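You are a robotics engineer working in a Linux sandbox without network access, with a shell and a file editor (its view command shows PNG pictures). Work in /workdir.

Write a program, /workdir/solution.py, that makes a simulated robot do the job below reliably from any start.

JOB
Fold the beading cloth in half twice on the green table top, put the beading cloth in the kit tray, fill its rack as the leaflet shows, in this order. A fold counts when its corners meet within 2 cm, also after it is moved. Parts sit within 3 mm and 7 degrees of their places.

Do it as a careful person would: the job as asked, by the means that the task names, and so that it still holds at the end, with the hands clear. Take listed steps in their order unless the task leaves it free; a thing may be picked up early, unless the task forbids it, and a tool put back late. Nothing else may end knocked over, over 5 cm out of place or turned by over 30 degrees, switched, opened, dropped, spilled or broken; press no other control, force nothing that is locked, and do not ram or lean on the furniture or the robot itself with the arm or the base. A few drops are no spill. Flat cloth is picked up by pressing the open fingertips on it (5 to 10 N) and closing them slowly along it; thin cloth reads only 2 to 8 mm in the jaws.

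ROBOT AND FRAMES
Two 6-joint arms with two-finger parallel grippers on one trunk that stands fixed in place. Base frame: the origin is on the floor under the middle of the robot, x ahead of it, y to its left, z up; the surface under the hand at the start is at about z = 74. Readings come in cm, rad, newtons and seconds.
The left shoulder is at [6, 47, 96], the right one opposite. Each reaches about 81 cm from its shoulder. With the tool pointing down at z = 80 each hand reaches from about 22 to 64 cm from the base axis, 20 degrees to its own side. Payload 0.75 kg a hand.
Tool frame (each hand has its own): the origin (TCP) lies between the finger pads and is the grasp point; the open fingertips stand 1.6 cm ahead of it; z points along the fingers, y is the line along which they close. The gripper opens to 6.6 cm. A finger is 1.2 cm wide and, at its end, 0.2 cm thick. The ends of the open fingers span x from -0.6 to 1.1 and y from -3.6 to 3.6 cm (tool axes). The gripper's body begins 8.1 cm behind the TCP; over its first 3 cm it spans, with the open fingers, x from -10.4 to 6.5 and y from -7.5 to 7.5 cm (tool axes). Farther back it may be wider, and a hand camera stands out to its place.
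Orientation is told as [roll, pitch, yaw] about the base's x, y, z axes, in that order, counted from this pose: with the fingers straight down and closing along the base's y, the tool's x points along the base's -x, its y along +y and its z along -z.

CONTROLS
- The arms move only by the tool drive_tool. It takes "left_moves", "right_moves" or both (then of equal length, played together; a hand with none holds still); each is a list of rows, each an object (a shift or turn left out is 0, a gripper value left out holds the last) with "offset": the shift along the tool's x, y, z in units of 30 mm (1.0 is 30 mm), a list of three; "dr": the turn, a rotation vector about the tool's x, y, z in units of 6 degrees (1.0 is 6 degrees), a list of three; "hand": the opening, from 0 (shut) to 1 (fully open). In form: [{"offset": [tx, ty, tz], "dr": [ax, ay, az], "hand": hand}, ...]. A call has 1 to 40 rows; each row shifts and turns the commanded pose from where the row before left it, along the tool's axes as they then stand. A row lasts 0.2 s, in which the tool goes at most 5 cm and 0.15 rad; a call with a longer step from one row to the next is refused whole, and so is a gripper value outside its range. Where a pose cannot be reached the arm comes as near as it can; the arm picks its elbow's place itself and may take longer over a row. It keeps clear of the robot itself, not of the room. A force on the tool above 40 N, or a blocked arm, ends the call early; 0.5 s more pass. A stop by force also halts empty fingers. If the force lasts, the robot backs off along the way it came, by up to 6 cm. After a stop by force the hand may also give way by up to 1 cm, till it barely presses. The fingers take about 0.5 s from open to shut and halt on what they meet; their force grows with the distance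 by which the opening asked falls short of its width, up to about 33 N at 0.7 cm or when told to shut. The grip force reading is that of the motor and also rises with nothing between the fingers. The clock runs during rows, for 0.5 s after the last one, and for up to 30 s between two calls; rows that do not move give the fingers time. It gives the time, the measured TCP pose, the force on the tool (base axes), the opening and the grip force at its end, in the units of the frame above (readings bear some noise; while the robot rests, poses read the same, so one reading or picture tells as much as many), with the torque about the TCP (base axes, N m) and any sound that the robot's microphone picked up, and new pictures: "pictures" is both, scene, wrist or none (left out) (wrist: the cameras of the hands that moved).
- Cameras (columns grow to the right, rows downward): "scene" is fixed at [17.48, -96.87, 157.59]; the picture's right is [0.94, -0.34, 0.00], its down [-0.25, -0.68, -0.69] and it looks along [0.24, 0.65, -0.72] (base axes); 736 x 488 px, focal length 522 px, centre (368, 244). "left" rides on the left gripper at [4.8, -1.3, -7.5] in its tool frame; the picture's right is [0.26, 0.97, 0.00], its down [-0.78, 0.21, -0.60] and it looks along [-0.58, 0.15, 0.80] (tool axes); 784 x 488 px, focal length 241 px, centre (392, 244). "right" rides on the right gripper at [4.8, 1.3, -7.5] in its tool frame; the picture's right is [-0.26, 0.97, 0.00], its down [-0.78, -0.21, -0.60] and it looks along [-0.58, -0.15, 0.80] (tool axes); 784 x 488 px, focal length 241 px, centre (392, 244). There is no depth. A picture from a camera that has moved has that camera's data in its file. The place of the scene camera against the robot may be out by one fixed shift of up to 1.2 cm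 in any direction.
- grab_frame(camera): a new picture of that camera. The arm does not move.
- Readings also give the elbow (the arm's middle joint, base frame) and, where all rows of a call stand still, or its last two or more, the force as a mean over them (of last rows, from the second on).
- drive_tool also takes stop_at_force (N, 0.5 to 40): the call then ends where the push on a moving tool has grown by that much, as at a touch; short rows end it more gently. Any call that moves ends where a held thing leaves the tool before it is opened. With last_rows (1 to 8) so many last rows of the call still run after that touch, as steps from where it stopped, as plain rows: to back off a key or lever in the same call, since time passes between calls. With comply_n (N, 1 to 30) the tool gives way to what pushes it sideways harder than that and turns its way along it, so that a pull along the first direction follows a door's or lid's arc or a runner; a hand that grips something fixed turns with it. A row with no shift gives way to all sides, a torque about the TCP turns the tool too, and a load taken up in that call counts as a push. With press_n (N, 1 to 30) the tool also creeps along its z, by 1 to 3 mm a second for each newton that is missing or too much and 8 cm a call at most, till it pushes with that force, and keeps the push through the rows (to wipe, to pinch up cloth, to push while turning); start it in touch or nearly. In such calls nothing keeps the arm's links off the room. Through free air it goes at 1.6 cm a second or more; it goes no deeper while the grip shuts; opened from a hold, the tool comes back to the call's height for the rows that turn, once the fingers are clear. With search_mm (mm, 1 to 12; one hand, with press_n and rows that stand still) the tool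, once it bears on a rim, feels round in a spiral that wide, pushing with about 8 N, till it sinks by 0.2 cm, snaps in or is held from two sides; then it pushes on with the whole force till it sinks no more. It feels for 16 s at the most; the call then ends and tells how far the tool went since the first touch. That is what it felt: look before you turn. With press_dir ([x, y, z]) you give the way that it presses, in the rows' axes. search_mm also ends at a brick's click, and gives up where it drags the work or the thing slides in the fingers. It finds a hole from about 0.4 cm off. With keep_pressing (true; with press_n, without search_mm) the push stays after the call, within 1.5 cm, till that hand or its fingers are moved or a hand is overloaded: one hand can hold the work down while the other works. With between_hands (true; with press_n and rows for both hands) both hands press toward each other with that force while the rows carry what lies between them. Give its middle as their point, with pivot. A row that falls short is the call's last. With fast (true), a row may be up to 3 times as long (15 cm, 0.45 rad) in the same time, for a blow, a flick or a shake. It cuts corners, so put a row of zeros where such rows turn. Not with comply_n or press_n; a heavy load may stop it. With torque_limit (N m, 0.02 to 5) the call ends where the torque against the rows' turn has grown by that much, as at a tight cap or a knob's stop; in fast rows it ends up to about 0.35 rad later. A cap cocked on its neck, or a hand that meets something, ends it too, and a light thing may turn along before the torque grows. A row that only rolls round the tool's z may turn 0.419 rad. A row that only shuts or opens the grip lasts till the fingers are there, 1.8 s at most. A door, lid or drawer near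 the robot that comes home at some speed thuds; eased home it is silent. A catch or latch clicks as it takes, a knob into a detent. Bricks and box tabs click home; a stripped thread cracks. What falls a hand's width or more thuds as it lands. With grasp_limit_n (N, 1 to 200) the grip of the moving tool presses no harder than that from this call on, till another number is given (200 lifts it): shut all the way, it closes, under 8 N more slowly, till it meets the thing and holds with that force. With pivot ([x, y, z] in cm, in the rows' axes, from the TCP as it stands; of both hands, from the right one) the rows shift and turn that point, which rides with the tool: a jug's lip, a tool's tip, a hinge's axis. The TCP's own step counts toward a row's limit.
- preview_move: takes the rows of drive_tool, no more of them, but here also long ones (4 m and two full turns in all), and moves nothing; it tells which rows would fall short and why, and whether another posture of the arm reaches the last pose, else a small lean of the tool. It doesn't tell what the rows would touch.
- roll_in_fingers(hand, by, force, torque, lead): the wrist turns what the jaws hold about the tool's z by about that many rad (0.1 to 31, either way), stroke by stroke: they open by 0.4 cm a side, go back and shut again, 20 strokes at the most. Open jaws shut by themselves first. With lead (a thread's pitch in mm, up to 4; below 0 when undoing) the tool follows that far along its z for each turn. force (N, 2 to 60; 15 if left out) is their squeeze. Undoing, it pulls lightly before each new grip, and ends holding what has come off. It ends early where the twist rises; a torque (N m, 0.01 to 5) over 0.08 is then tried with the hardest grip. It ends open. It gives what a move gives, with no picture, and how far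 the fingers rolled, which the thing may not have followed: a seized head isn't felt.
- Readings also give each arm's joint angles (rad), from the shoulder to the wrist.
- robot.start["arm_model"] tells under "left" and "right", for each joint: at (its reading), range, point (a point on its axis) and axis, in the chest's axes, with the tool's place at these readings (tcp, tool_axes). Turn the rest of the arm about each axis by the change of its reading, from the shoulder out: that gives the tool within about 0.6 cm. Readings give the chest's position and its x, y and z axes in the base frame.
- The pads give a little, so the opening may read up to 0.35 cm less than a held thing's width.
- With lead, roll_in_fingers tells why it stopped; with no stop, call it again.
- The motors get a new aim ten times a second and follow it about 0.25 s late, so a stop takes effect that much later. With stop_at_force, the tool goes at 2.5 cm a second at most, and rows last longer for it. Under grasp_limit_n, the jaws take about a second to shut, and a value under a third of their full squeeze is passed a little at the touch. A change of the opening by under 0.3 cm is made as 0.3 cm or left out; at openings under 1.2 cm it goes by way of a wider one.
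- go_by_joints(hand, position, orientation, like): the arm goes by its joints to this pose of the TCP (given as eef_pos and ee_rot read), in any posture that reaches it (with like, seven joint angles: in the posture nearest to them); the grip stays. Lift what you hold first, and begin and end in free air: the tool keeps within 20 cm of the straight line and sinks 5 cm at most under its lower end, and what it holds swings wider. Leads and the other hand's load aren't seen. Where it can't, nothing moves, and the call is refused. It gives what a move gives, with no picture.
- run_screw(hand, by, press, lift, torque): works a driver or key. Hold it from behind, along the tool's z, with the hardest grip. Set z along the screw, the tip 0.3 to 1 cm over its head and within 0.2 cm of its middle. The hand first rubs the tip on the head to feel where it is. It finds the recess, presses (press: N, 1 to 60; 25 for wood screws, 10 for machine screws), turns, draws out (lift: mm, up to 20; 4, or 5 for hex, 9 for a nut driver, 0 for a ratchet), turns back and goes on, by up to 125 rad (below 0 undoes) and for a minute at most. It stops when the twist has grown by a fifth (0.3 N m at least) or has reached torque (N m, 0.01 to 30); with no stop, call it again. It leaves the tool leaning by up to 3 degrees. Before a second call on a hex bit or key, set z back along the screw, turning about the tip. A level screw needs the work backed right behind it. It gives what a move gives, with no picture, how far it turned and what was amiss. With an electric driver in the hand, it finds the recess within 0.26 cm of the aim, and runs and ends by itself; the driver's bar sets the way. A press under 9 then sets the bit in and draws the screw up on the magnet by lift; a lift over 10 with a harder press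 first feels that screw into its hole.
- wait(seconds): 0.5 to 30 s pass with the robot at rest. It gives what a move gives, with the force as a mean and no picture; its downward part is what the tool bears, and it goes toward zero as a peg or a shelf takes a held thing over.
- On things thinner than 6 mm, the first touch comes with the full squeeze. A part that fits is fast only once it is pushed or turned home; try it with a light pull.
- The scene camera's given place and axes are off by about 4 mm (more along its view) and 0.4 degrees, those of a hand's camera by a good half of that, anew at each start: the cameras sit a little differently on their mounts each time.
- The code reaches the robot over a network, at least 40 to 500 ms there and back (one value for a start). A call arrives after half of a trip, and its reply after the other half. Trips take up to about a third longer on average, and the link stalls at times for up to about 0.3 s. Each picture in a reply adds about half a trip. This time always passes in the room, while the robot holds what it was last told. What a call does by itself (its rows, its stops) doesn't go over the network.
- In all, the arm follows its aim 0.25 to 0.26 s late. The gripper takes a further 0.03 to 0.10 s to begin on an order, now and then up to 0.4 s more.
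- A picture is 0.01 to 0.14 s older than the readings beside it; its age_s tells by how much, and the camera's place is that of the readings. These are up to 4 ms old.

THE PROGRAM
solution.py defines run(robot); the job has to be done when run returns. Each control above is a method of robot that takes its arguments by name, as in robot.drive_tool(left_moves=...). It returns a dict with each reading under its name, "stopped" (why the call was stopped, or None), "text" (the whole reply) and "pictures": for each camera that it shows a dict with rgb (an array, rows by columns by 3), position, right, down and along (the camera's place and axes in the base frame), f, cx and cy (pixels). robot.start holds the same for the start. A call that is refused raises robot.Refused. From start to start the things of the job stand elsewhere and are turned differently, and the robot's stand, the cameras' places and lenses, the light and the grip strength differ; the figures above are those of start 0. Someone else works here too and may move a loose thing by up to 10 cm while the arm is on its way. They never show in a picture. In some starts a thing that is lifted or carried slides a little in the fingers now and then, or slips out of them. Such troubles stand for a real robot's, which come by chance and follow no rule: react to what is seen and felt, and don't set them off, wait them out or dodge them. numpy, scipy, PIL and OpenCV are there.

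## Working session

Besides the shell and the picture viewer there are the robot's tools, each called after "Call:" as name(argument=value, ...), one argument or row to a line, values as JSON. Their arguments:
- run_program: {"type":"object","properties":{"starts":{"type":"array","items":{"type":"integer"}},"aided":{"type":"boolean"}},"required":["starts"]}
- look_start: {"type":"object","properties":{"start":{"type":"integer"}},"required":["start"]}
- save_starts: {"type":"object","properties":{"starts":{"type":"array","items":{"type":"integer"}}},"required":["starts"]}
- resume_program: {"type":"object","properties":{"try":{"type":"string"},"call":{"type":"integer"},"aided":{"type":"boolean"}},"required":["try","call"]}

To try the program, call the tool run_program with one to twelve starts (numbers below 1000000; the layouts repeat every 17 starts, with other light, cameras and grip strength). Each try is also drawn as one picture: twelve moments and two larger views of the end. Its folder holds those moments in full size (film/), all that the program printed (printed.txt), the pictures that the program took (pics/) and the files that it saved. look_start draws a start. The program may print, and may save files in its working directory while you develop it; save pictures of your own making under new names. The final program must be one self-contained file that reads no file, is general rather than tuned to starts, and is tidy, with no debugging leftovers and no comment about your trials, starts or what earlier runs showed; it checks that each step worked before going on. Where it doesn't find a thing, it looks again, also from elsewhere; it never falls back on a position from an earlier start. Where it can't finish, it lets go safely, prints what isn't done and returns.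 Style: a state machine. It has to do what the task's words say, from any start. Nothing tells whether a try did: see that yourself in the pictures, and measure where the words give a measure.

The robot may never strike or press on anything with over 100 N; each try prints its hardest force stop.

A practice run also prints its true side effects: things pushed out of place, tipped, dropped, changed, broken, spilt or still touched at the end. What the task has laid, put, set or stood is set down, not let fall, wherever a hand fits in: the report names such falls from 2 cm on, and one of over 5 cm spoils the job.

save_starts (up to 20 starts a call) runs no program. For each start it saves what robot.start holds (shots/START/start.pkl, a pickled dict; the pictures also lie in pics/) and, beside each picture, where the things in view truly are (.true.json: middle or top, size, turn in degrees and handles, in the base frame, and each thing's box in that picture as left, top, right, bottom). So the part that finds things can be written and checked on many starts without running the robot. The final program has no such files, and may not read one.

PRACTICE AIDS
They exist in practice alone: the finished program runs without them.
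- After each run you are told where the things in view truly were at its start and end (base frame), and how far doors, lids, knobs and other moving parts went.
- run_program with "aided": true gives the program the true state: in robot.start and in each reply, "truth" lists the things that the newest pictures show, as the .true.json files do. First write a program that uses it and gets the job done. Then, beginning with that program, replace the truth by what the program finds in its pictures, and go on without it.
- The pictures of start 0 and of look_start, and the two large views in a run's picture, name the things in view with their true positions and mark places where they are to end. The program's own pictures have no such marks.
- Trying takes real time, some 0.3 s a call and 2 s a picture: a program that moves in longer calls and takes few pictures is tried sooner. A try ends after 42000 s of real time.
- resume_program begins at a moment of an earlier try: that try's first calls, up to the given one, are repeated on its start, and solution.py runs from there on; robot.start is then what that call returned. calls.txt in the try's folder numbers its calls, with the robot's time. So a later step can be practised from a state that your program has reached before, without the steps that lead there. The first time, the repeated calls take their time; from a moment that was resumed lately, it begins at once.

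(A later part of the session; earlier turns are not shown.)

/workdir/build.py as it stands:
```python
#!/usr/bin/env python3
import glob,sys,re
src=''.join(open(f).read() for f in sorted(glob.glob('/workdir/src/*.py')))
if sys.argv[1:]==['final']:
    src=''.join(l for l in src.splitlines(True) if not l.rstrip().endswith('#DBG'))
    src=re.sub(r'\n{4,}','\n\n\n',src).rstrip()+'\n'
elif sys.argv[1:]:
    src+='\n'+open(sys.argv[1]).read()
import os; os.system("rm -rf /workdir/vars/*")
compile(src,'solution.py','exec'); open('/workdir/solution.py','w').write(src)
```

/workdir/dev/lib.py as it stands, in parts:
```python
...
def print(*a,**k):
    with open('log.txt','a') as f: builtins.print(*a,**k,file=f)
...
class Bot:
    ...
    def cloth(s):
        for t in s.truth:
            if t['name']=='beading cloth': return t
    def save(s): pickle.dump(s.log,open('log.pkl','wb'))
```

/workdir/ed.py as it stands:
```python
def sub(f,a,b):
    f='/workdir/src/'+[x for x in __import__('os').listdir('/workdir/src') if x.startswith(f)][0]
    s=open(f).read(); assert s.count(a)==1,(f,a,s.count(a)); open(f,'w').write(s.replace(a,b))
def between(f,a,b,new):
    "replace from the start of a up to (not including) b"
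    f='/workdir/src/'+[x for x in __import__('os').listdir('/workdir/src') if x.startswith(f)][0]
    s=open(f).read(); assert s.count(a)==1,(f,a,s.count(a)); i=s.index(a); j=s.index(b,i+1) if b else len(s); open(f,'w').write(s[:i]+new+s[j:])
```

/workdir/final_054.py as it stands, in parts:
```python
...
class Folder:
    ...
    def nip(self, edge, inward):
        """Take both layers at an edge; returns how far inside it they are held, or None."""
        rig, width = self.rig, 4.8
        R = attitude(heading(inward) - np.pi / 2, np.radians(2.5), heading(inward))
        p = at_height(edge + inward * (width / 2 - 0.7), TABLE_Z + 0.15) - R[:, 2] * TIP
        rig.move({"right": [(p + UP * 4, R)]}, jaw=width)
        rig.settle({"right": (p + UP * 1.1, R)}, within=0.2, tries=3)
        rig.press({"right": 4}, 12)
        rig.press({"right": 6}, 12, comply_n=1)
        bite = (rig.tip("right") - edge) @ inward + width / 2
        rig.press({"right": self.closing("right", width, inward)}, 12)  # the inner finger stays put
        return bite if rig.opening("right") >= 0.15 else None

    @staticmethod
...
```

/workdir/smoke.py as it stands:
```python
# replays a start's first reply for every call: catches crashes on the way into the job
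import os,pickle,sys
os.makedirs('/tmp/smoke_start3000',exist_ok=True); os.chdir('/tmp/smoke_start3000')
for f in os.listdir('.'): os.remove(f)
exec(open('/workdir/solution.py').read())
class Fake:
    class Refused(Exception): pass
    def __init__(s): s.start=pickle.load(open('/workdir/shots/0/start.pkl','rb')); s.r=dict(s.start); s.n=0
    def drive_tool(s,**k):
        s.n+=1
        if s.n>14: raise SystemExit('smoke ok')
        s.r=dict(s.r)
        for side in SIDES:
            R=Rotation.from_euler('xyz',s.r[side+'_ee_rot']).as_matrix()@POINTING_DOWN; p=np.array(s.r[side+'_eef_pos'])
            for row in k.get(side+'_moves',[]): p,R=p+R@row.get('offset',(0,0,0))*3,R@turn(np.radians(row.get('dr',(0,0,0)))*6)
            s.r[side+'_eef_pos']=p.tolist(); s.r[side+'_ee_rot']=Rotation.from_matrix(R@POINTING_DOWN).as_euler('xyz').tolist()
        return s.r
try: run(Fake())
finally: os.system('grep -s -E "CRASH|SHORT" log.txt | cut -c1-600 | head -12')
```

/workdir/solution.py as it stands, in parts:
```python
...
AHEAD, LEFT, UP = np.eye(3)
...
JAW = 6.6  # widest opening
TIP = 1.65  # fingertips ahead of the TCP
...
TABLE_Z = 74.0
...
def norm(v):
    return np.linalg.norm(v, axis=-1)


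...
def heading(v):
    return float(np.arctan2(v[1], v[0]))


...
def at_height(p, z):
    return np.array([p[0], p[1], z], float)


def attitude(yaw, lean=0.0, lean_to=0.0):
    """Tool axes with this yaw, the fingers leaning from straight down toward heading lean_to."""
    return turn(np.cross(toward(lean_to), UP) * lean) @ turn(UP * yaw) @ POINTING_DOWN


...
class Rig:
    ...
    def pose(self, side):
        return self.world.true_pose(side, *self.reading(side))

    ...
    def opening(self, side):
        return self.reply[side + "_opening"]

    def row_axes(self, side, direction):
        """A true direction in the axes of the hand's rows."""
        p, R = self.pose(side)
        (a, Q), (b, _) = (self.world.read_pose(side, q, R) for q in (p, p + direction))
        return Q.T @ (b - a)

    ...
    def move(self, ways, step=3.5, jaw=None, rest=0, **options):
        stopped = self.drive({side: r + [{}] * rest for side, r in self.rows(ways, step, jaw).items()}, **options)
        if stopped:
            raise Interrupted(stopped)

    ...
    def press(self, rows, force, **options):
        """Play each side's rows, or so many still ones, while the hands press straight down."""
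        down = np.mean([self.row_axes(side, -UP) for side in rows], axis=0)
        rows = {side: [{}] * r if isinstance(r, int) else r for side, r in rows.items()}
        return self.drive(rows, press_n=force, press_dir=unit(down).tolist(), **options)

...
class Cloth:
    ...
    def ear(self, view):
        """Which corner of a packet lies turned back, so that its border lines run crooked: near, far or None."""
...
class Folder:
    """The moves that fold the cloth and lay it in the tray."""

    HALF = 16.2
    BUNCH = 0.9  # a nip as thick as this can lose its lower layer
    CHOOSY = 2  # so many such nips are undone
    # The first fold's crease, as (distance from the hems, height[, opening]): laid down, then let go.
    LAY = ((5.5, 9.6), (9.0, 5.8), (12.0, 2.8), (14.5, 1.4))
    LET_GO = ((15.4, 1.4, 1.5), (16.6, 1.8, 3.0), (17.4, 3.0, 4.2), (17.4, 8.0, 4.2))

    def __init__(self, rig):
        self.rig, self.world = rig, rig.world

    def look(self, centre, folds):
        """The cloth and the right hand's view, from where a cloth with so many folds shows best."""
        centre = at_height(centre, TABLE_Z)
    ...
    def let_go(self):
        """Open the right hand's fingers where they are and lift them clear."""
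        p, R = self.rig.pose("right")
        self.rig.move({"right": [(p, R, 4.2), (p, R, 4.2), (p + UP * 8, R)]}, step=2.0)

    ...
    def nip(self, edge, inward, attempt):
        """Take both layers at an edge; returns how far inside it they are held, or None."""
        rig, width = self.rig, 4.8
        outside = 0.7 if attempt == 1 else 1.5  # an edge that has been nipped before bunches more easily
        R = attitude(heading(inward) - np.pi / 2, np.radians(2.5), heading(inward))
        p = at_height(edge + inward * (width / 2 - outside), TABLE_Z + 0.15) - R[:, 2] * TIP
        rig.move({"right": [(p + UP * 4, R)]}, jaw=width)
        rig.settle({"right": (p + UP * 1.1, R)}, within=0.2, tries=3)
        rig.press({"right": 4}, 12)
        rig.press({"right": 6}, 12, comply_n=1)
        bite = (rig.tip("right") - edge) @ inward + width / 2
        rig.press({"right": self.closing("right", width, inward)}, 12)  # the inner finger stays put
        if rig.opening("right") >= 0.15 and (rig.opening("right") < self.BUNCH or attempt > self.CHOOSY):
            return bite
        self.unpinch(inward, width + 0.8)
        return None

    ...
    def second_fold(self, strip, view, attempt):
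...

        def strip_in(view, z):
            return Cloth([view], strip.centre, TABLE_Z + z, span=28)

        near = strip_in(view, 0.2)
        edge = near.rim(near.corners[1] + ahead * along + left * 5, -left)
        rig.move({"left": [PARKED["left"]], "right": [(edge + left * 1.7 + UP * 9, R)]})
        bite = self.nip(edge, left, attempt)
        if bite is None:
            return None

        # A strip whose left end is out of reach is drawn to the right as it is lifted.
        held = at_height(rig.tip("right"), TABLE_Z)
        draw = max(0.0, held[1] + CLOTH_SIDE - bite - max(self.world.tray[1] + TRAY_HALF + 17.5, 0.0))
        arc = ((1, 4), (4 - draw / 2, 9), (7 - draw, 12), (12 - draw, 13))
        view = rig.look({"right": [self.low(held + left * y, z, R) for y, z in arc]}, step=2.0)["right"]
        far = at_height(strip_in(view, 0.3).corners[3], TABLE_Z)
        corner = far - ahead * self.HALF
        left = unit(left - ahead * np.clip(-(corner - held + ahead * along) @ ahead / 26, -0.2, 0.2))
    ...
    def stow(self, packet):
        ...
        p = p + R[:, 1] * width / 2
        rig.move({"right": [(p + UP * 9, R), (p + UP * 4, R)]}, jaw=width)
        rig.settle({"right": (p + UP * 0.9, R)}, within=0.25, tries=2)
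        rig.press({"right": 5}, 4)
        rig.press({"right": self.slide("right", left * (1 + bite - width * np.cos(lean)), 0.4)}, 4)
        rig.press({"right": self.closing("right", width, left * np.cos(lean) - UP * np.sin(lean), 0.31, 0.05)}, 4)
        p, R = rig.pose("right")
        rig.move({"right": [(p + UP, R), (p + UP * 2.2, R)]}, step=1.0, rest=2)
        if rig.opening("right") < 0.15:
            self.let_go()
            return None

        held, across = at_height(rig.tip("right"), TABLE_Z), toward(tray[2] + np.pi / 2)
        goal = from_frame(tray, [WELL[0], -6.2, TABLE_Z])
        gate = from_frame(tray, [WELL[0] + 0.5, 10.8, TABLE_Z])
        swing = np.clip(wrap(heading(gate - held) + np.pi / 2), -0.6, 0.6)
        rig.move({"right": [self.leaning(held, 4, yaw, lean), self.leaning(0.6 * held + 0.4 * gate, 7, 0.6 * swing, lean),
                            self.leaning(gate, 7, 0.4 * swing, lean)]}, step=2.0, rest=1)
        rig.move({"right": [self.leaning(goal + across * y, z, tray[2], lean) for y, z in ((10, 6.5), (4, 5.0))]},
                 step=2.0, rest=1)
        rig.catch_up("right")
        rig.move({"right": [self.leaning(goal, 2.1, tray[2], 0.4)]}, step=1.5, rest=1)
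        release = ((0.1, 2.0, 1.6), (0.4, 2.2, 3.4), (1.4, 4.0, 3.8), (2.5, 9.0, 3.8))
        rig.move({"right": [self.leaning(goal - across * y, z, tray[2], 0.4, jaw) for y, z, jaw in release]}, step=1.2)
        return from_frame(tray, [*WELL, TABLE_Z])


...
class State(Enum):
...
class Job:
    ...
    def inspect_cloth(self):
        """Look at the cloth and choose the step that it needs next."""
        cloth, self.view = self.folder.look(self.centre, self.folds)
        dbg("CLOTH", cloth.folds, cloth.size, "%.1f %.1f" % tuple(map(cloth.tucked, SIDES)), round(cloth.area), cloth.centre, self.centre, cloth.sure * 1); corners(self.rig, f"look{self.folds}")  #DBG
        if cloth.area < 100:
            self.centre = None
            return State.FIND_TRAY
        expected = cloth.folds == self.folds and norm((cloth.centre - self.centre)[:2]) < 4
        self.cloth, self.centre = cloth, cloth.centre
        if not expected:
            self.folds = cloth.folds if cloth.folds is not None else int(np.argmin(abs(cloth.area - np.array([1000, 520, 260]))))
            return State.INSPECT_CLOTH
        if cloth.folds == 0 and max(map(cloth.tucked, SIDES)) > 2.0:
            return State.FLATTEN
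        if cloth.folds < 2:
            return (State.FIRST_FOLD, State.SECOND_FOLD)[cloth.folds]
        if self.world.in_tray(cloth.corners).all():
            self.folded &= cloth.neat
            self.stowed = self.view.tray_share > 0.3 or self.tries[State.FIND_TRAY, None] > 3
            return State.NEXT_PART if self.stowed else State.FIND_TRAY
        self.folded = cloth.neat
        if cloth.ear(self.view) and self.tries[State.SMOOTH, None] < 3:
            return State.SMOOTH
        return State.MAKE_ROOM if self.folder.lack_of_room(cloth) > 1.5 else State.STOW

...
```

View /workdir/v/a.png

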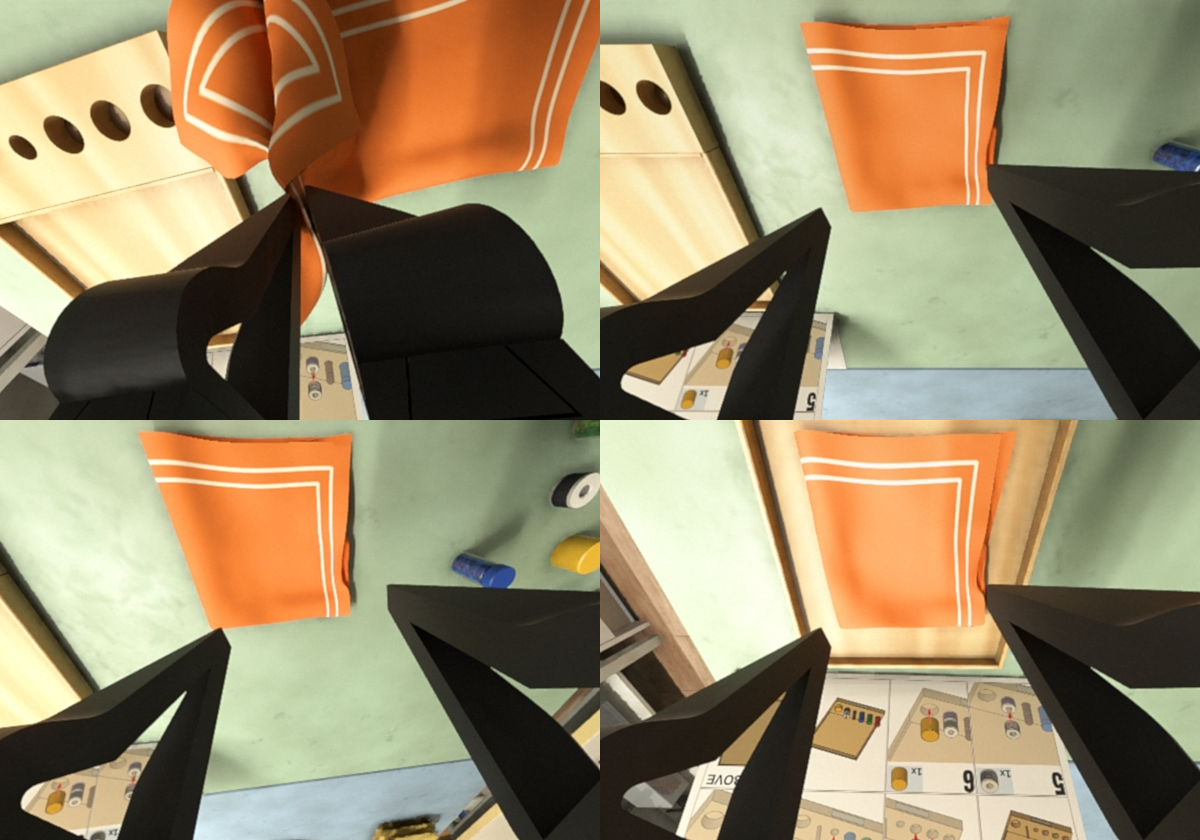

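```bash
cd /workdir && cp src_ctx13/* src/ && PYTHONPATH=. python3 - <<'E'
from ed import *
sub('g','''        self.rig, self.world = rig, rig.world

    def look(''','''        self.rig, self.world = rig, rig.world
        self.bunches = 0  # how often the strip's edge has bunched up in the jaws

    def look(''')
sub('g','''        rig, width = self.rig, 4.8
        R = attitude(heading(inward) - np.pi / 2, np.radians(2.5), heading(inward))
        p = at_height(edge + inward * (width / 2 - 0.7), TABLE_Z + 0.15) - R[:, 2] * TIP
''','''        rig, width = self.rig, 4.8
        outside = 1.5 if self.bunches else 0.7  # the outer finger's distance from the edge
        R = attitude(heading(inward) - np.pi / 2, np.radians(2.5), heading(inward))
        p = at_height(edge + inward * (width / 2 - outside), TABLE_Z + 0.15) - R[:, 2] * TIP
''')
sub('g','''        return bite if rig.opening("right") >= 0.15 else None
''','''        if rig.opening("right") < 0.15:
            self.let_go()
            return None
        if rig.opening("right") >= self.BUNCH and self.bunches < 2:
            self.bunches += 1
            self.unpinch(inward, width + 0.8)
            return None
        return bite

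    def unpinch(self, inward, width):
        """Move the right hand's outer finger back out, so that the edge lies flat again, and lift the hand."""
        rig = self.rig
        widths = np.linspace(max(rig.opening("right"), 1.2), width, 12)
        step = rig.row_axes("right", -inward * (width - rig.opening("right")) / 2) / len(widths) / 3
        rig.press({"right": [{"hand": float(w / JAW), "offset": step.tolist()} for w in widths] + [{}] * 2}, 6)
        p, R = rig.pose("right")
        rig.move({"right": [(p + UP * 8, R)]}, step=2.0)
''')
sub('g','''        if bite is None:
            self.let_go()
''','''        if bite is None:
''')
sub('g','''    HALF = 16.2
''','''    HALF = 16.2
    BUNCH = 0.9  # the lower layer can slip out of a nip as thick as this
''')
sub('i','''        self.folded = cloth.neat
        if cloth.ear(self.view) and self.tries[State.SMOOTH, None] < 3:
''','''        ear = cloth.ear(self.view)
        self.folded = cloth.neat and not ear
        if ear and self.tries[State.SMOOTH, None] < 3:
''')
E
./build.py final && python3 lint.py; OMP_NUM_THREADS=1 python3 smoke.py 2>&1 | tail -2 | cut -c1-120; diff final_054.py solution.py; mkdir -p src_ctx14 && cp src/* src_ctx14/; cp solution.py final_059.py; grep -n "DBG\|dbg\|truth\|pickle\|open(" solution.py
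```

```text
unused []
long []
Stopping: the step 'find tray' keeps failing.
Not done: fold the cloth twice with its corners together, put the cloth in the tray, put the red tube in the rack, put t
1145a1146
>     BUNCH = 0.9  # the lower layer can slip out of a nip as thick as this
1151a1153
>         self.bunches = 0  # how often the strip's edge has bunched up in the jaws
1308a1311
>         outside = 1.5 if self.bunches else 0.7  # the outer finger's distance from the edge
1310c1313
<         p = at_height(edge + inward * (width / 2 - 0.7), TABLE_Z + 0.15) - R[:, 2] * TIP
---
>         p = at_height(edge + inward * (width / 2 - outside), TABLE_Z + 0.15) - R[:, 2] * TIP
1317c1320,1336
<         return bite if rig.opening("right") >= 0.15 else None
---
>         if rig.opening("right") < 0.15:
>             self.let_go()
>             return None
>         if rig.opening("right") >= self.BUNCH and self.bunches < 2:
>             self.bunches += 1
>             self.unpinch(inward, width + 0.8)
>             return None
>         return bite
> 
>     def unpinch(self, inward, width):
>         """Move the right hand's outer finger back out, so that the edge lies flat again, and lift the hand."""
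>         rig = self.rig
>         widths = np.linspace(max(rig.opening("right"), 1.2), width, 12)
>         step = rig.row_axes("right", -inward * (width - rig.opening("right")) / 2) / len(widths) / 3
>         rig.press({"right": [{"hand": float(w / JAW), "offset": step.tolist()} for w in widths] + [{}] * 2}, 6)
>         p, R = rig.pose("right")
>         rig.move({"right": [(p + UP * 8, R)]}, step=2.0)
1340d1358
<             self.let_go()
1836,1837c1854,1856
<         self.folded = cloth.neat
<         if cloth.ear(self.view) and self.tries[State.SMOOTH, None] < 3:
---
>         ear = cloth.ear(self.view)
>         self.folded = cloth.neat and not ear
>         if ear and self.tries[State.SMOOTH, None] < 3:
```

Call:
run_program(
  starts=[9401,9402,9403,9404,9405,9406,9407,9408,9409,9410,9411,9412],
  aided=false,
)

```text
start 9401: the program ran to its end; ended at 523 s after 256 calls; force stops 0; side effects: none; picture: runs/059_start9401/film.png
truly, at the start (base frame, cm): beading cloth middle [44.0, -3.5, 74.1], its own corners [[25.8, 11.6, 74.1], [28.9, -20.6, 74.1], [61.1, -18.0, 74.1], [58.0, 14.2, 74.1]], 100% lying open; green table top top [54.5, -2.0, 74.0], turned -90.0 degrees; kit tray top [50.0, -35.5, 74.5], turned -90.0 degrees; sample tube middle [43.9, 29.5, 77.2], turned -24.0 degrees; sample tube middle [60.3, 28.6, 77.2], turned 61.0 degrees; sample tube middle [33.1, 22.4, 77.2], turned 148.0 degrees; needle case middle [43.4, 19.3, 77.2], turned -96.0 degrees; thread bobbin middle [27.0, 18.9, 75.1], turned 99.0 degrees; thread bobbin middle [48.9, 23.3, 75.1], turned 152.0 degrees; beeswax cake middle [55.8, 21.7, 75.7], turned -166.0 degrees
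truly, at the end (base frame, cm): beading cloth middle [48.4, -35.4, 75.0], its own corners [[39.7, -27.9, 74.8], [40.3, -28.1, 74.9], [40.3, -29.0, 75.1], [40.2, -28.4, 74.6]], 27% lying open; green table top top [54.5, -2.0, 74.0], turned -90.0 degrees; kit tray top [49.9, -35.6, 74.5], turned -90.0 degrees; sample tube middle [33.4, -25.6, 77.8], turned -25.0 degrees; sample tube middle [33.4, -29.7, 77.8], turned 46.0 degrees; sample tube middle [33.4, -33.5, 77.8], turned 162.0 degrees; needle case middle [33.5, -37.1, 77.8], turned -86.0 degrees; thread bobbin middle [33.4, -41.0, 77.5], turned 129.0 degrees; thread bobbin middle [33.4, -41.0, 79.7], turned 176.0 degrees; beeswax cake middle [33.4, -45.2, 76.3], turned -166.0 degrees; kit tray middle [45.9, -35.6, 77.5], turned -90.0 degrees; leaflet middle [74.0, -37.3, 87.3], turned -91.0 degrees
The job is done.

start 9402: the program ran to its end; ended at 516 s after 243 calls; force stops 0; side effects: none; picture: runs/059_start9402/film.png
truly, at the start (base frame, cm): beading cloth middle [43.1, -0.8, 74.1], its own corners [[25.3, 14.8, 74.1], [27.6, -17.5, 74.1], [59.9, -15.7, 74.1], [57.5, 16.5, 74.1]], 100% lying open; green table top top [54.5, -2.0, 74.0], turned -90.0 degrees; kit tray top [50.0, -35.5, 74.5], turned -90.0 degrees; sample tube middle [45.4, 28.0, 77.2], turned -21.0 degrees; sample tube middle [46.6, 37.7, 77.2], turned -137.0 degrees; sample tube middle [60.1, 34.9, 77.2], turned 57.0 degrees; needle case middle [29.8, 27.4, 77.2], turned -75.0 degrees; thread bobbin middle [39.8, 34.6, 75.1], turned -140.0 degrees; thread bobbin middle [30.2, 40.5, 75.1], turned 169.0 degrees; beeswax cake middle [35.4, 22.7, 75.7], turned -44.0 degrees; kit tray middle [46.0,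 -35.5, 77.5], turned -90.0 degrees
truly, at the end (base frame, cm): beading cloth middle [48.8, -35.7, 75.0], its own corners [[40.4, -28.1, 74.8], [40.8, -28.3, 74.9], [40.8, -29.1, 75.2], [40.8, -28.5, 74.6]], 26% lying open; kit tray top [49.9, -35.5, 74.5], turned -90.0 degrees; sample tube middle [33.4, -25.5, 77.8], turned -21.0 degrees; sample tube middle [33.4, -29.5, 77.8], turned -154.0 degrees; sample tube middle [33.4, -33.2, 77.8], turned 48.0 degrees; needle case middle [33.4, -37.0, 77.8], turned -63.0 degrees; thread bobbin middle [33.4, -40.7, 77.5], turned -155.0 degrees; thread bobbin middle [33.4, -40.8, 79.7], turned 155.0 degrees; beeswax cake middle [33.4, -45.0, 76.3], turned -25.0 degrees; kit tray middle [45.9, -35.5, 77.5], turned -90.0 degrees
The job is done.

start 9403: the program ran to its end; ended at 531 s after 251 calls; force stops 0; side effects: none; picture: runs/059_start9403/film.png
truly, at the start (base frame, cm): beading cloth middle [38.9, 1.9, 74.1], its own corners [[21.8, 18.2, 74.1], [22.9, -14.2, 74.1], [55.2, -13.7, 74.1], [54.1, 18.6, 74.1]], 100% lying open; green table top top [49.5, 3.0, 74.0], turned -90.0 degrees; kit tray top [45.0, -30.5, 74.5], turned -90.0 degrees; sample tube middle [32.9, 26.0, 77.2], turned 72.0 degrees; sample tube middle [52.4, 30.8, 77.2], turned -77.0 degrees; sample tube middle [32.3, 40.4, 77.2], turned -54.0 degrees; needle case middle [37.2, 35.8, 77.2], turned -64.0 degrees; thread bobbin middle [37.5, 29.0, 75.1], turned 85.0 degrees; thread bobbin middle [44.9, 41.6, 75.1], turned 65.0 degrees; beeswax cake middle [36.6, 55.4, 75.7], turned 62.0 degrees; kit tray middle [41.0, -30.5, 77.5], turned -90.0 degrees
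truly, at the end (base frame, cm): beading cloth middle [43.5, -30.6, 75.0], its own corners [[35.4, -22.8, 74.8], [35.6, -22.9, 74.9], [35.6, -23.6, 75.1], [35.9, -23.6, 74.6]], 27% lying open; green table top top [49.5, 3.0, 74.0], turned -90.0 degrees; kit tray top [45.0, -30.5, 74.5], turned -90.0 degrees; sample tube middle [28.5, -20.6, 77.8], turned 89.0 degrees; sample tube middle [28.5, -24.5, 77.8], turned -93.0 degrees; sample tube middle [28.4, -28.3, 77.8], turned -69.0 degrees; needle case middle [28.5, -32.1, 77.8], turned -81.0 degrees; thread bobbin middle [28.6, -35.7, 77.5], turned 80.0 degrees; thread bobbin middle [28.5, -35.7, 79.7], turned 48.0 degrees; beeswax cake middle [28.5, -40.1, 76.3], turned 18.0 degrees; kit tray middle [41.0, -30.5, 77.5], turned -90.0 degrees; leaflet middle [69.4, -31.2, 87.3], turned -91.0 degrees
The job is done.

start 9404: the program ran to its end; ended at 544 s after 256 calls; force stops 0; side effects: none; picture: runs/059_start9404/film.png
truly, at the start (base frame, cm): beading cloth middle [45.4, -3.2, 74.1], its own corners [[26.7, 11.4, 74.1], [30.9, -20.7, 74.1], [63.0, -17.2, 74.1], [58.8, 14.9, 74.1]], 100% lying open; green table top top [54.5, -2.0, 74.0], turned -90.0 degrees; kit tray top [50.0, -35.5, 74.5], turned -90.0 degrees; sample tube middle [42.2, 32.1, 77.2], turned 40.0 degrees; sample tube middle [35.0, 19.2, 77.2], turned -174.0 degrees; sample tube middle [40.8, 19.1, 77.2], turned 44.0 degrees; needle case middle [33.6, 35.0, 77.2], turned -117.0 degrees; thread bobbin middle [35.0, 44.6, 75.1], turned 138.0 degrees; thread bobbin middle [48.4, 41.5, 75.1], turned -67.0 degrees; beeswax cake middle [30.6, 26.5, 75.7], turned -24.0 degrees; kit tray middle [46.0, -35.5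, 77.5], turned -90.0 degrees
truly, at the end (base frame, cm): beading cloth middle [48.9, -35.2, 75.0], its own corners [[40.7, -27.3, 74.8], [41.0, -27.6, 74.9], [40.9, -28.5, 75.1], [41.0, -27.9, 74.6]], 27% lying open; green table top top [54.5, -2.0, 74.0], turned -90.0 degrees; kit tray top [50.0, -35.5, 74.5], turned -90.0 degrees; sample tube middle [33.5, -25.6, 77.8], turned 24.0 degrees; sample tube middle [33.6, -29.5, 77.8], turned -160.0 degrees; sample tube middle [33.5, -33.4, 77.8], turned 57.0 degrees; needle case middle [33.6, -37.1, 77.8], turned -118.0 degrees; thread bobbin middle [33.6, -40.8, 77.5], turned 108.0 degrees; thread bobbin middle [33.5, -40.9, 79.7], turned -97.0 degrees; beeswax cake middle [33.6, -45.1, 76.3], turned -20.0 degrees; kit tray middle [46.0, -35.6, 77.5], turned -90.0 degrees
The job is done.

start 9405: the program ran to its end; ended at 540 s after 262 calls; force stops 0; side effects: none; picture: runs/059_start9405/film.png
truly, at the start (base frame, cm): beading cloth middle [44.9, -0.8, 74.1], its own corners [[27.8, 15.5, 74.1], [28.8, -16.8, 74.1], [61.1, -16.4, 74.1], [60.1, 15.9, 74.1]], 100% lying open; green table top top [54.5, -2.0, 74.0], turned -90.0 degrees; kit tray top [50.0, -35.5, 74.5], turned -90.0 degrees; sample tube middle [32.6, 49.4, 77.2], turned -91.0 degrees; sample tube middle [34.0, 26.2, 77.2], turned 34.0 degrees; sample tube middle [37.0, 38.4, 77.2], turned -169.0 degrees; needle case middle [47.4, 19.1, 77.2], turned -80.0 degrees; thread bobbin middle [37.8, 47.8, 75.1], turned -40.0 degrees; thread bobbin middle [43.0, 23.6, 75.1], turned -31.0 degrees; beeswax cake middle [56.9, 22.9, 75.7], turned -15.0 degrees; kit tray middle [46.0, -35.5, 77.5], turned -90.0 degrees
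truly, at the end (base frame, cm): beading cloth middle [49.1, -35.3, 75.0], its own corners [[40.8, -27.6, 74.8], [40.8, -28.1, 75.0], [40.9, -28.7, 75.2], [41.1, -28.0, 74.6]], 27% lying open; green table top top [54.5, -2.0, 74.0], turned -90.0 degrees; kit tray top [50.0, -35.6, 74.5], turned -90.0 degrees; sample tube middle [33.5, -25.6, 77.8], turned -121.0 degrees; sample tube middle [33.5, -29.7, 77.8], turned 36.0 degrees; sample tube middle [33.5, -33.6, 77.8], turned 179.0 degrees; needle case middle [33.5, -37.2, 77.8], turned -79.0 degrees; thread bobbin middle [33.5, -40.9, 77.5], turned -69.0 degrees; thread bobbin middle [33.5, -41.0, 79.7], turned -31.0 degrees; beeswax cake middle [33.6, -45.3, 76.3], turned -27.0 degrees; kit tray middle [46.0, -35.6, 77.5], turned -90.0 degrees
The job is done.

start 9406: the program ran to its end; ended at 565 s after 262 calls; force stops 0; side effects: none; picture: runs/059_start9406/film.png
truly, at the start (base frame, cm): beading cloth middle [44.7, -4.2, 74.1], its own corners [[28.2, 12.7, 74.1], [28.1, -19.7, 74.1], [60.4, -20.3, 74.1], [60.5, 11.9, 74.1]], 100% lying open; green table top top [54.5, -2.0, 74.0], turned -90.0 degrees; kit tray top [50.0, -35.5, 74.5], turned -90.0 degrees; sample tube middle [61.6, 25.1, 77.2], turned -39.0 degrees; sample tube middle [36.2, 20.5, 77.2], turned -32.0 degrees; sample tube middle [34.7, 45.3, 77.2], turned -157.0 degrees; needle case middle [44.9, 35.3, 77.2], turned -100.0 degrees; thread bobbin middle [27.2, 17.8, 75.1], turned -12.0 degrees; thread bobbin middle [55.8, 37.7, 75.1], turned -144.0 degrees; beeswax cake middle [32.0, 28.9, 75.7], turned 170.0 degrees; kit tray middle [46.0, -35.5, 77.5], turned -90.0 degrees
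truly, at the end (base frame, cm): beading cloth middle [48.7, -36.0, 75.0], its own corners [[40.3, -28.6, 74.8], [40.5, -28.7, 74.9], [40.5, -29.4, 75.1], [40.7, -29.1, 74.6]], 27% lying open; green table top top [54.5, -2.0, 74.0], turned -90.0 degrees; kit tray top [49.9, -35.6, 74.5], turned -90.0 degrees; sample tube middle [33.4, -25.6, 77.8], turned -55.0 degrees; sample tube middle [33.4, -29.5, 77.8], turned -18.0 degrees; sample tube middle [33.3, -33.4, 77.8], turned 169.0 degrees; needle case middle [33.4, -37.0, 77.8], turned -130.0 degrees; thread bobbin middle [33.3, -40.8, 77.5], turned 23.0 degrees; thread bobbin middle [33.3, -40.8, 79.7], turned -163.0 degrees; beeswax cake middle [33.2, -45.1, 76.3], turned 169.0 degrees; kit tray middle [45.9, -35.6, 77.5], turned -90.0 degrees; leaflet middle [74.2, -27.9, 87.3], turned -90.0 degrees
The job is done.

start 9407: the program ran to its end; ended at 608 s after 247 calls; force stops 0; side effects: none; picture: runs/059_start9407/film.png
truly, at the start (base frame, cm): beading cloth middle [49.6, 0.8, 74.1], its own corners [[32.3, 16.8, 74.1], [33.8, -15.5, 74.1], [66.1, -14.5, 74.1], [64.5, 17.7, 74.1]], 100% lying open; green table top top [59.5, 3.0, 74.0], turned -90.0 degrees; kit tray top [55.0, -30.5, 74.5], turned -90.0 degrees; sample tube middle [60.6, 35.7, 77.2], turned -172.0 degrees; sample tube middle [32.8, 32.9, 77.2], turned -83.0 degrees; sample tube middle [41.4, 51.8, 77.2], turned -52.0 degrees; needle case middle [38.1, 35.2, 77.2], turned -90.0 degrees; thread bobbin middle [56.8, 44.3, 75.1], turned 25.0 degrees; thread bobbin middle [52.5, 27.3, 75.1], turned -8.0 degrees; beeswax cake middle [34.6, 40.2, 75.7], turned -114.0 degrees; kit tray middle [51.0, -30.5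, 77.5], turned -90.0 degrees
truly, at the end (base frame, cm): beading cloth middle [53.2, -30.7, 75.0], its own corners [[44.5, -23.4, 74.8], [44.9, -23.8, 74.9], [44.8, -24.5, 75.2], [45.0, -23.8, 74.6]], 27% lying open; green table top top [59.5, 3.0, 74.0], turned -90.0 degrees; kit tray top [55.0, -30.6, 74.5], turned -90.0 degrees; sample tube middle [38.5, -20.6, 77.8], turned 171.0 degrees; sample tube middle [38.5, -24.6, 77.8], turned -78.0 degrees; sample tube middle [38.5, -28.5, 77.8], turned -81.0 degrees; needle case middle [38.5, -32.1, 77.8], turned -103.0 degrees; thread bobbin middle [38.6, -36.0, 77.5], turned -5.0 degrees; thread bobbin middle [38.6, -35.9, 79.7], turned -7.0 degrees; beeswax cake middle [38.7, -40.2, 76.3], turned -126.0 degrees; kit tray middle [51.0, -30.6, 77.5], turned -90.0 degrees
The job is done.

start 9408: the program ran to its end; ended at 503 s after 235 calls; force stops 0; side effects: none; picture: runs/059_start9408/film.png
truly, at the start (base frame, cm): beading cloth middle [46.6, -0.1, 74.1], its own corners [[28.6, 15.4, 74.1], [31.2, -16.9, 74.1], [63.5, -14.9, 74.1], [60.9, 17.3, 74.1]], 100% lying open; green table top top [54.5, -2.0, 74.0], turned -90.0 degrees; kit tray top [50.0, -35.5, 74.5], turned -90.0 degrees; sample tube middle [40.7, 50.4, 77.2], turned -14.0 degrees; sample tube middle [37.3, 21.2, 77.2], turned -54.0 degrees; sample tube middle [32.3, 37.8, 77.2], turned -124.0 degrees; needle case middle [42.7, 29.5, 77.2], turned -59.0 degrees; thread bobbin middle [55.3, 24.5, 75.1], turned -157.0 degrees; thread bobbin middle [45.2, 18.4, 75.1], turned -110.0 degrees; beeswax cake middle [29.3, 24.5, 75.7], turned 165.0 degrees; kit tray middle [46.0, -35.5, 77.5], turned -90.0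 degrees
truly, at the end (base frame, cm): beading cloth middle [48.8, -36.0, 75.0], its own corners [[40.5, -28.5, 74.8], [40.7, -28.6, 74.9], [40.7, -29.1, 75.1], [41.0, -28.9, 74.6]], 26% lying open; green table top top [54.5, -2.0, 74.0], turned -90.0 degrees; kit tray top [50.0, -35.5, 74.5], turned -90.0 degrees; sample tube middle [33.5, -25.6, 77.8], turned -44.0 degrees; sample tube middle [33.5, -29.5, 77.8], turned -43.0 degrees; sample tube middle [33.6, -33.3, 77.8], turned -136.0 degrees; needle case middle [33.6, -37.1, 77.8], turned -55.0 degrees; thread bobbin middle [33.5, -40.8, 77.5], turned -157.0 degrees; thread bobbin middle [33.5, -40.8, 79.7], turned -110.0 degrees; beeswax cake middle [33.6, -45.0, 76.3], turned -178.0 degrees; kit tray middle [46.0, -35.5, 77.5], turned -90.0 degrees
The job is done.

start 9409: the program ran to its end; ended at 488 s after 241 calls; force stops 0; side effects: none; picture: runs/059_start9409/film.png
truly, at the start (base frame, cm): beading cloth middle [44.5, -3.1, 74.1], its own corners [[25.3, 10.8, 74.1], [30.6, -21.1, 74.1], [62.6, -16.4, 74.1], [57.2, 15.5, 74.1]], 100% lying open; green table top top [54.5, -2.0, 74.0], turned -90.0 degrees; kit tray top [50.0, -35.5, 74.5], turned -90.0 degrees; sample tube middle [35.0, 50.1, 77.2], turned 29.0 degrees; sample tube middle [27.0, 29.7, 77.2], turned 101.0 degrees; sample tube middle [38.7, 22.6, 77.2], turned -30.0 degrees; needle case middle [44.3, 35.8, 77.2], turned -113.0 degrees; thread bobbin middle [44.5, 44.1, 75.1], turned -5.0 degrees; thread bobbin middle [32.0, 31.2, 75.1], turned 139.0 degrees; beeswax cake middle [37.8, 35.9, 75.7], turned -123.0 degrees; kit tray middle [46.0, -35.5, 77.5], turned -90.0 degrees
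truly, at the end (base frame, cm): beading cloth middle [49.0, -35.9, 75.0], its own corners [[40.8, -28.3, 74.8], [40.9, -28.4, 74.9], [41.0, -28.9, 75.1], [41.3, -28.8, 74.6]], 27% lying open; green table top top [54.5, -2.0, 74.0], turned -90.0 degrees; kit tray top [50.0, -35.5, 74.5], turned -90.0 degrees; sample tube middle [33.5, -25.6, 77.8], turned 0.0 degrees; sample tube middle [33.5, -29.3, 77.8], turned 115.0 degrees; sample tube middle [33.5, -33.3, 77.8], turned -29.0 degrees; needle case middle [33.4, -37.0, 77.8], turned -129.0 degrees; thread bobbin middle [33.4, -40.6, 77.5], turned -48.0 degrees; thread bobbin middle [33.4, -40.7, 79.7], turned 139.0 degrees; beeswax cake middle [33.5, -45.0, 76.3], turned -138.0 degrees; kit tray middle [46.0, -35.5, 77.5], turned -90.0 degrees; leaflet middle [73.9, -37.5, 87.3], turned -92.0 degrees
The job is done.

start 9410: the program ran to its end; ended at 539 s after 243 calls; force stops 0; side effects: none; picture: runs/059_start9410/film.png
truly, at the start (base frame, cm): beading cloth middle [45.6, -4.1, 74.1], its own corners [[28.5, 12.1, 74.1], [29.6, -20.2, 74.1], [61.9, -19.6, 74.1], [60.8, 12.6, 74.1]], 100% lying open; green table top top [54.5, -2.0, 74.0], turned -90.0 degrees; kit tray top [50.0, -35.5, 74.5], turned -90.0 degrees; sample tube middle [45.8, 21.4, 77.2], turned 45.0 degrees; sample tube middle [60.5, 28.2, 77.2], turned -156.0 degrees; sample tube middle [44.8, 40.4, 77.2], turned -116.0 degrees; needle case middle [44.6, 35.2, 77.2], turned -120.0 degrees; thread bobbin middle [51.8, 51.7, 75.1], turned 119.0 degrees; thread bobbin middle [43.1, 28.7, 75.1], turned -154.0 degrees; beeswax cake middle [31.9, 41.1, 75.7], turned 45.0 degrees; kit tray middle [46.0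, -35.5, 77.5], turned -90.0 degrees
truly, at the end (base frame, cm): beading cloth middle [48.7, -35.2, 75.0], its own corners [[40.4, -27.5, 74.8], [40.6, -28.0, 74.9], [40.5, -28.7, 75.1], [40.8, -27.8, 74.6]], 27% lying open; green table top top [54.5, -2.0, 74.0], turned -90.0 degrees; kit tray top [50.0, -35.5, 74.5], turned -90.0 degrees; sample tube middle [33.6, -25.5, 77.8], turned 44.0 degrees; sample tube middle [33.5, -29.5, 77.8], turned -168.0 degrees; sample tube middle [33.5, -33.3, 77.8], turned -100.0 degrees; needle case middle [33.5, -37.0, 77.8], turned -137.0 degrees; thread bobbin middle [33.5, -40.9, 77.5], turned 90.0 degrees; thread bobbin middle [33.5, -40.9, 79.7], turned -153.0 degrees; beeswax cake middle [33.5, -45.2, 76.3], turned 35.0 degrees; kit tray middle [46.0, -35.5, 77.5], turned -90.0 degrees; leaflet middle [74.2, -33.6, 87.3], turned -88.0 degrees
The job is done.

start 9411: the program ran to its end; ended at 565 s after 259 calls; force stops 0; side effects: none; picture: runs/059_start9411/film.png
truly, at the start (base frame, cm): beading cloth middle [51.6, 9.9, 74.1], its own corners [[33.6, 25.4, 74.1], [36.2, -6.9, 74.1], [68.5, -4.9, 74.1], [65.9, 27.3, 74.1]], 100% lying open; green table top top [59.5, 8.0, 74.0], turned -90.0 degrees; kit tray top [55.0, -25.5, 74.5], turned -90.0 degrees; sample tube middle [44.2, 35.5, 77.2], turned 123.0 degrees; sample tube middle [41.8, 28.5, 77.2], turned 164.0 degrees; sample tube middle [56.7, 31.7, 77.2], turned -134.0 degrees; needle case middle [33.1, 35.3, 77.2], turned -56.0 degrees; thread bobbin middle [35.2, 27.9, 75.1], turned 140.0 degrees; thread bobbin middle [59.7, 55.6, 75.1], turned 47.0 degrees; beeswax cake middle [36.7, 45.4, 75.7], turned -88.0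 degrees; kit tray middle [51.0, -25.5, 77.5], turned -90.0 degrees
truly, at the end (base frame, cm): beading cloth middle [53.2, -25.6, 75.0], its own corners [[45.2, -17.5, 74.8], [45.5, -18.0, 74.9], [45.3, -18.8, 75.2], [45.7, -17.9, 74.6]], 26% lying open; green table top top [59.5, 8.0, 74.0], turned -90.0 degrees; kit tray top [55.0, -25.5, 74.5], turned -90.0 degrees; sample tube middle [38.5, -15.6, 77.8], turned 109.0 degrees; sample tube middle [38.4, -19.6, 77.8], turned 163.0 degrees; sample tube middle [38.4, -23.4, 77.8], turned -148.0 degrees; needle case middle [38.5, -27.1, 77.8], turned -54.0 degrees; thread bobbin middle [38.6, -30.8, 77.5], turned 141.0 degrees; thread bobbin middle [38.5, -30.9, 79.7], turned 4.0 degrees; beeswax cake middle [38.6, -35.1, 76.3], turned -117.0 degrees; kit tray middle [51.0, -25.5, 77.5], turned -90.0 degrees
The job is done.

start 9412: the program ran to its end; ended at 546 s after 260 calls; force stops 0; side effects: none; picture: runs/059_start9412/film.png
truly, at the start (base frame, cm): beading cloth middle [49.6, 0.0, 74.1], its own corners [[32.2, 16.0, 74.1], [33.8, -16.3, 74.1], [66.1, -15.3, 74.1], [64.5, 16.9, 74.1]], 100% lying open; green table top top [59.5, -2.0, 74.0], turned -90.0 degrees; kit tray top [55.0, -35.5, 74.5], turned -90.0 degrees; sample tube middle [58.2, 32.4, 77.2], turned -90.0 degrees; sample tube middle [47.4, 26.0, 77.2], turned 60.0 degrees; sample tube middle [41.1, 42.5, 77.2], turned -151.0 degrees; needle case middle [42.4, 28.0, 77.2], turned -74.0 degrees; thread bobbin middle [36.5, 36.3, 75.1], turned 29.0 degrees; thread bobbin middle [63.4, 44.1, 75.1], turned 97.0 degrees; beeswax cake middle [38.1, 26.0, 75.7], turned -96.0 degrees; kit tray middle [51.0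, -35.5, 77.5], turned -90.0 degrees
truly, at the end (base frame, cm): beading cloth middle [54.1, -36.3, 75.0], its own corners [[46.0, -28.2, 74.8], [46.9, -28.1, 74.9], [46.9, -28.6, 75.1], [46.5, -28.8, 74.6]], 27% lying open; green table top top [59.5, -2.0, 74.0], turned -90.0 degrees; kit tray top [55.0, -35.5, 74.5], turned -90.0 degrees; sample tube middle [38.5, -25.3, 77.8], turned -104.0 degrees; sample tube middle [38.5, -29.2, 77.8], turned 57.0 degrees; sample tube middle [38.5, -33.1, 77.8], turned -169.0 degrees; needle case middle [38.5, -36.8, 77.8], turned -57.0 degrees; thread bobbin middle [38.6, -40.6, 77.5], turned 13.0 degrees; thread bobbin middle [38.5, -40.5, 79.7], turned 127.0 degrees; beeswax cake middle [38.4, -45.0, 76.3], turned -92.0 degrees; kit tray middle [51.0, -35.5, 77.5], turned -90.0 degrees
The job is done.
```

```bash
cd /workdir && cmp solution.py final_059.py && cmp solution.py runs/059_start9401/solution.py && echo "solution.py is the file that was run" && python3 - <<'E'
from PIL import Image, ImageDraw
import glob, numpy as np
M=Image.new('RGB',(4*400,3*340))
for k,s in enumerate(range(9401,9413)):
    f=sorted(glob.glob(f'runs/059_start{s}/pics/*_right.png'))[-1]
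    im=Image.open(f).convert('RGB').crop((200,20,600,360))
    d=ImageDraw.Draw(im); d.rectangle((0,0,40,12),fill=(0,0,0)); d.text((2,0),str(s),fill=(255,255,0))
    M.paste(im,((k%4)*400,(k//4)*340))
M.save('v/ends059.png')
C={9401:[[39.7,-27.9,74.8],[40.3,-28.1,74.9],[40.3,-29.0,75.1],[40.2,-28.4,74.6]],
9402:[[40.4,-28.1,74.8],[40.8,-28.3,74.9],[40.8,-29.1,75.2],[40.8,-28.5,74.6]],
9403:[[35.4,-22.8,74.8],[35.6,-22.9,74.9],[35.6,-23.6,75.1],[35.9,-23.6,74.6]],
9404:[[40.7,-27.3,74.8],[41.0,-27.6,74.9],[40.9,-28.5,75.1],[41.0,-27.9,74.6]],
9405:[[40.8,-27.6,74.8],[40.8,-28.1,75.0],[40.9,-28.7,75.2],[41.1,-28.0,74.6]],
9406:[[40.3,-28.6,74.8],[40.5,-28.7,74.9],[40.5,-29.4,75.1],[40.7,-29.1,74.6]],
9407:[[44.5,-23.4,74.8],[44.9,-23.8,74.9],[44.8,-24.5,75.2],[45.0,-23.8,74.6]],
9408:[[40.5,-28.5,74.8],[40.7,-28.6,74.9],[40.7,-29.1,75.1],[41.0,-28.9,74.6]],
9409:[[40.8,-28.3,74.8],[40.9,-28.4,74.9],[41.0,-28.9,75.1],[41.3,-28.8,74.6]],
9410:[[40.4,-27.5,74.8],[40.6,-28.0,74.9],[40.5,-28.7,75.1],[40.8,-27.8,74.6]],
9411:[[45.2,-17.5,74.8],[45.5,-18.0,74.9],[45.3,-18.8,75.2],[45.7,-17.9,74.6]],
9412:[[46.0,-28.2,74.8],[46.9,-28.1,74.9],[46.9,-28.6,75.1],[46.5,-28.8,74.6]]}
for s,c in C.items():
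    c=np.array(c); print(s,'corners %.2f'%np.linalg.norm(c[:,None]-c,axis=2).max())
E
grep -n -A12 "^SEATS" solution.py; grep -n -A22 "def insert" solution.py
```

```text
solution.py is the file that was run
9401 corners 1.29
9402 corners 1.15
9403 corners 0.96
9404 corners 1.25
9405 corners 1.17
9406 corners 0.88
9407 corners 1.21
9408 corners 0.70
9409 corners 0.73
9410 corners 1.24
9411 corners 1.36
9412 corners 1.03
60:SEATS = {**{name: (HOLES[name][0], RACK_Z - 1.85, RACK_Z) for name in list(HOLES)[:4]},
61-         "purple bobbin": (PIN_Y, RACK_Z - 0.1, PIN_Z), "black bobbin": (PIN_Y, RACK_Z + 2.1, PIN_Z),
62-         "wax": (HOLES["wax"][0], RACK_Z - 1.85, RACK_Z)}
63-
64-# Each part's height and its sections (from, to, radius, look).
65-SHAPES = {**{f"{colour} tube": (6.4, ((0.23, 5.23, 1.1, f"{colour} beads"), (5.23, 6.3, 1.22, colour)))
66-             for colour in ("red", "green", "blue")},
67-          "needle case": (6.5, ((0.28, 6.3, 0.775, "brown"),)),
68-          **{f"{colour} bobbin": (2.2, ((0.26, 1.8, 1.37, colour), (1.8, 2.18, 1.35, "white")))
69-             for colour in ("purple", "black")},
70-          "wax": (3.4, ((0.15, 3.23, 1.73, "yellow"),)),
71-          "pin": (4.6, ((0.0, 4.6, 0.35, "brown"),))}
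72-
1708:    def insert(self):
1709-        """One try at pressing the right hand's part home; returns whether it is there."""
1710-        rig = self.rig
1711-        _, floor, entry = SEATS[rig.held["right"].name]
1712-        if not self.line_up(entry + 0.8):
1713-            return False
1714-        self.sink("right", self.miss()[2], 4)
1715-        if self.miss()[2] > entry - floor - 0.5:
1716-            rig.press({"right": 3}, 5, search_mm=3)
1717-        if 0.5 < self.miss()[2] < entry - floor - 0.3:
1718-            self.sink("right", self.miss()[2], 8)
1719-        self.world.doubt_tray(0.3)
1720-        if self.miss()[2] < 0.5:
1721-            rig.press({"right": 4}, 1)  # ease off, or the opening fingertips would drag the tray along
1722-            return True
1723-        p, R = rig.pose("right")
1724-        rig.move({"right": [(p + UP * (entry + 2.5 - floor - self.miss()[2]), R)]}, step=1.5)
1725-        return False
1726-
1727-    def sits(self, name, view):
1728-        """Whether a picture shows a part in its place."""
1729-        seat = self.world.seat(name)
1730-        least_share, least_votes = self.PROOF.get(name, (0.25, -0.3))
```

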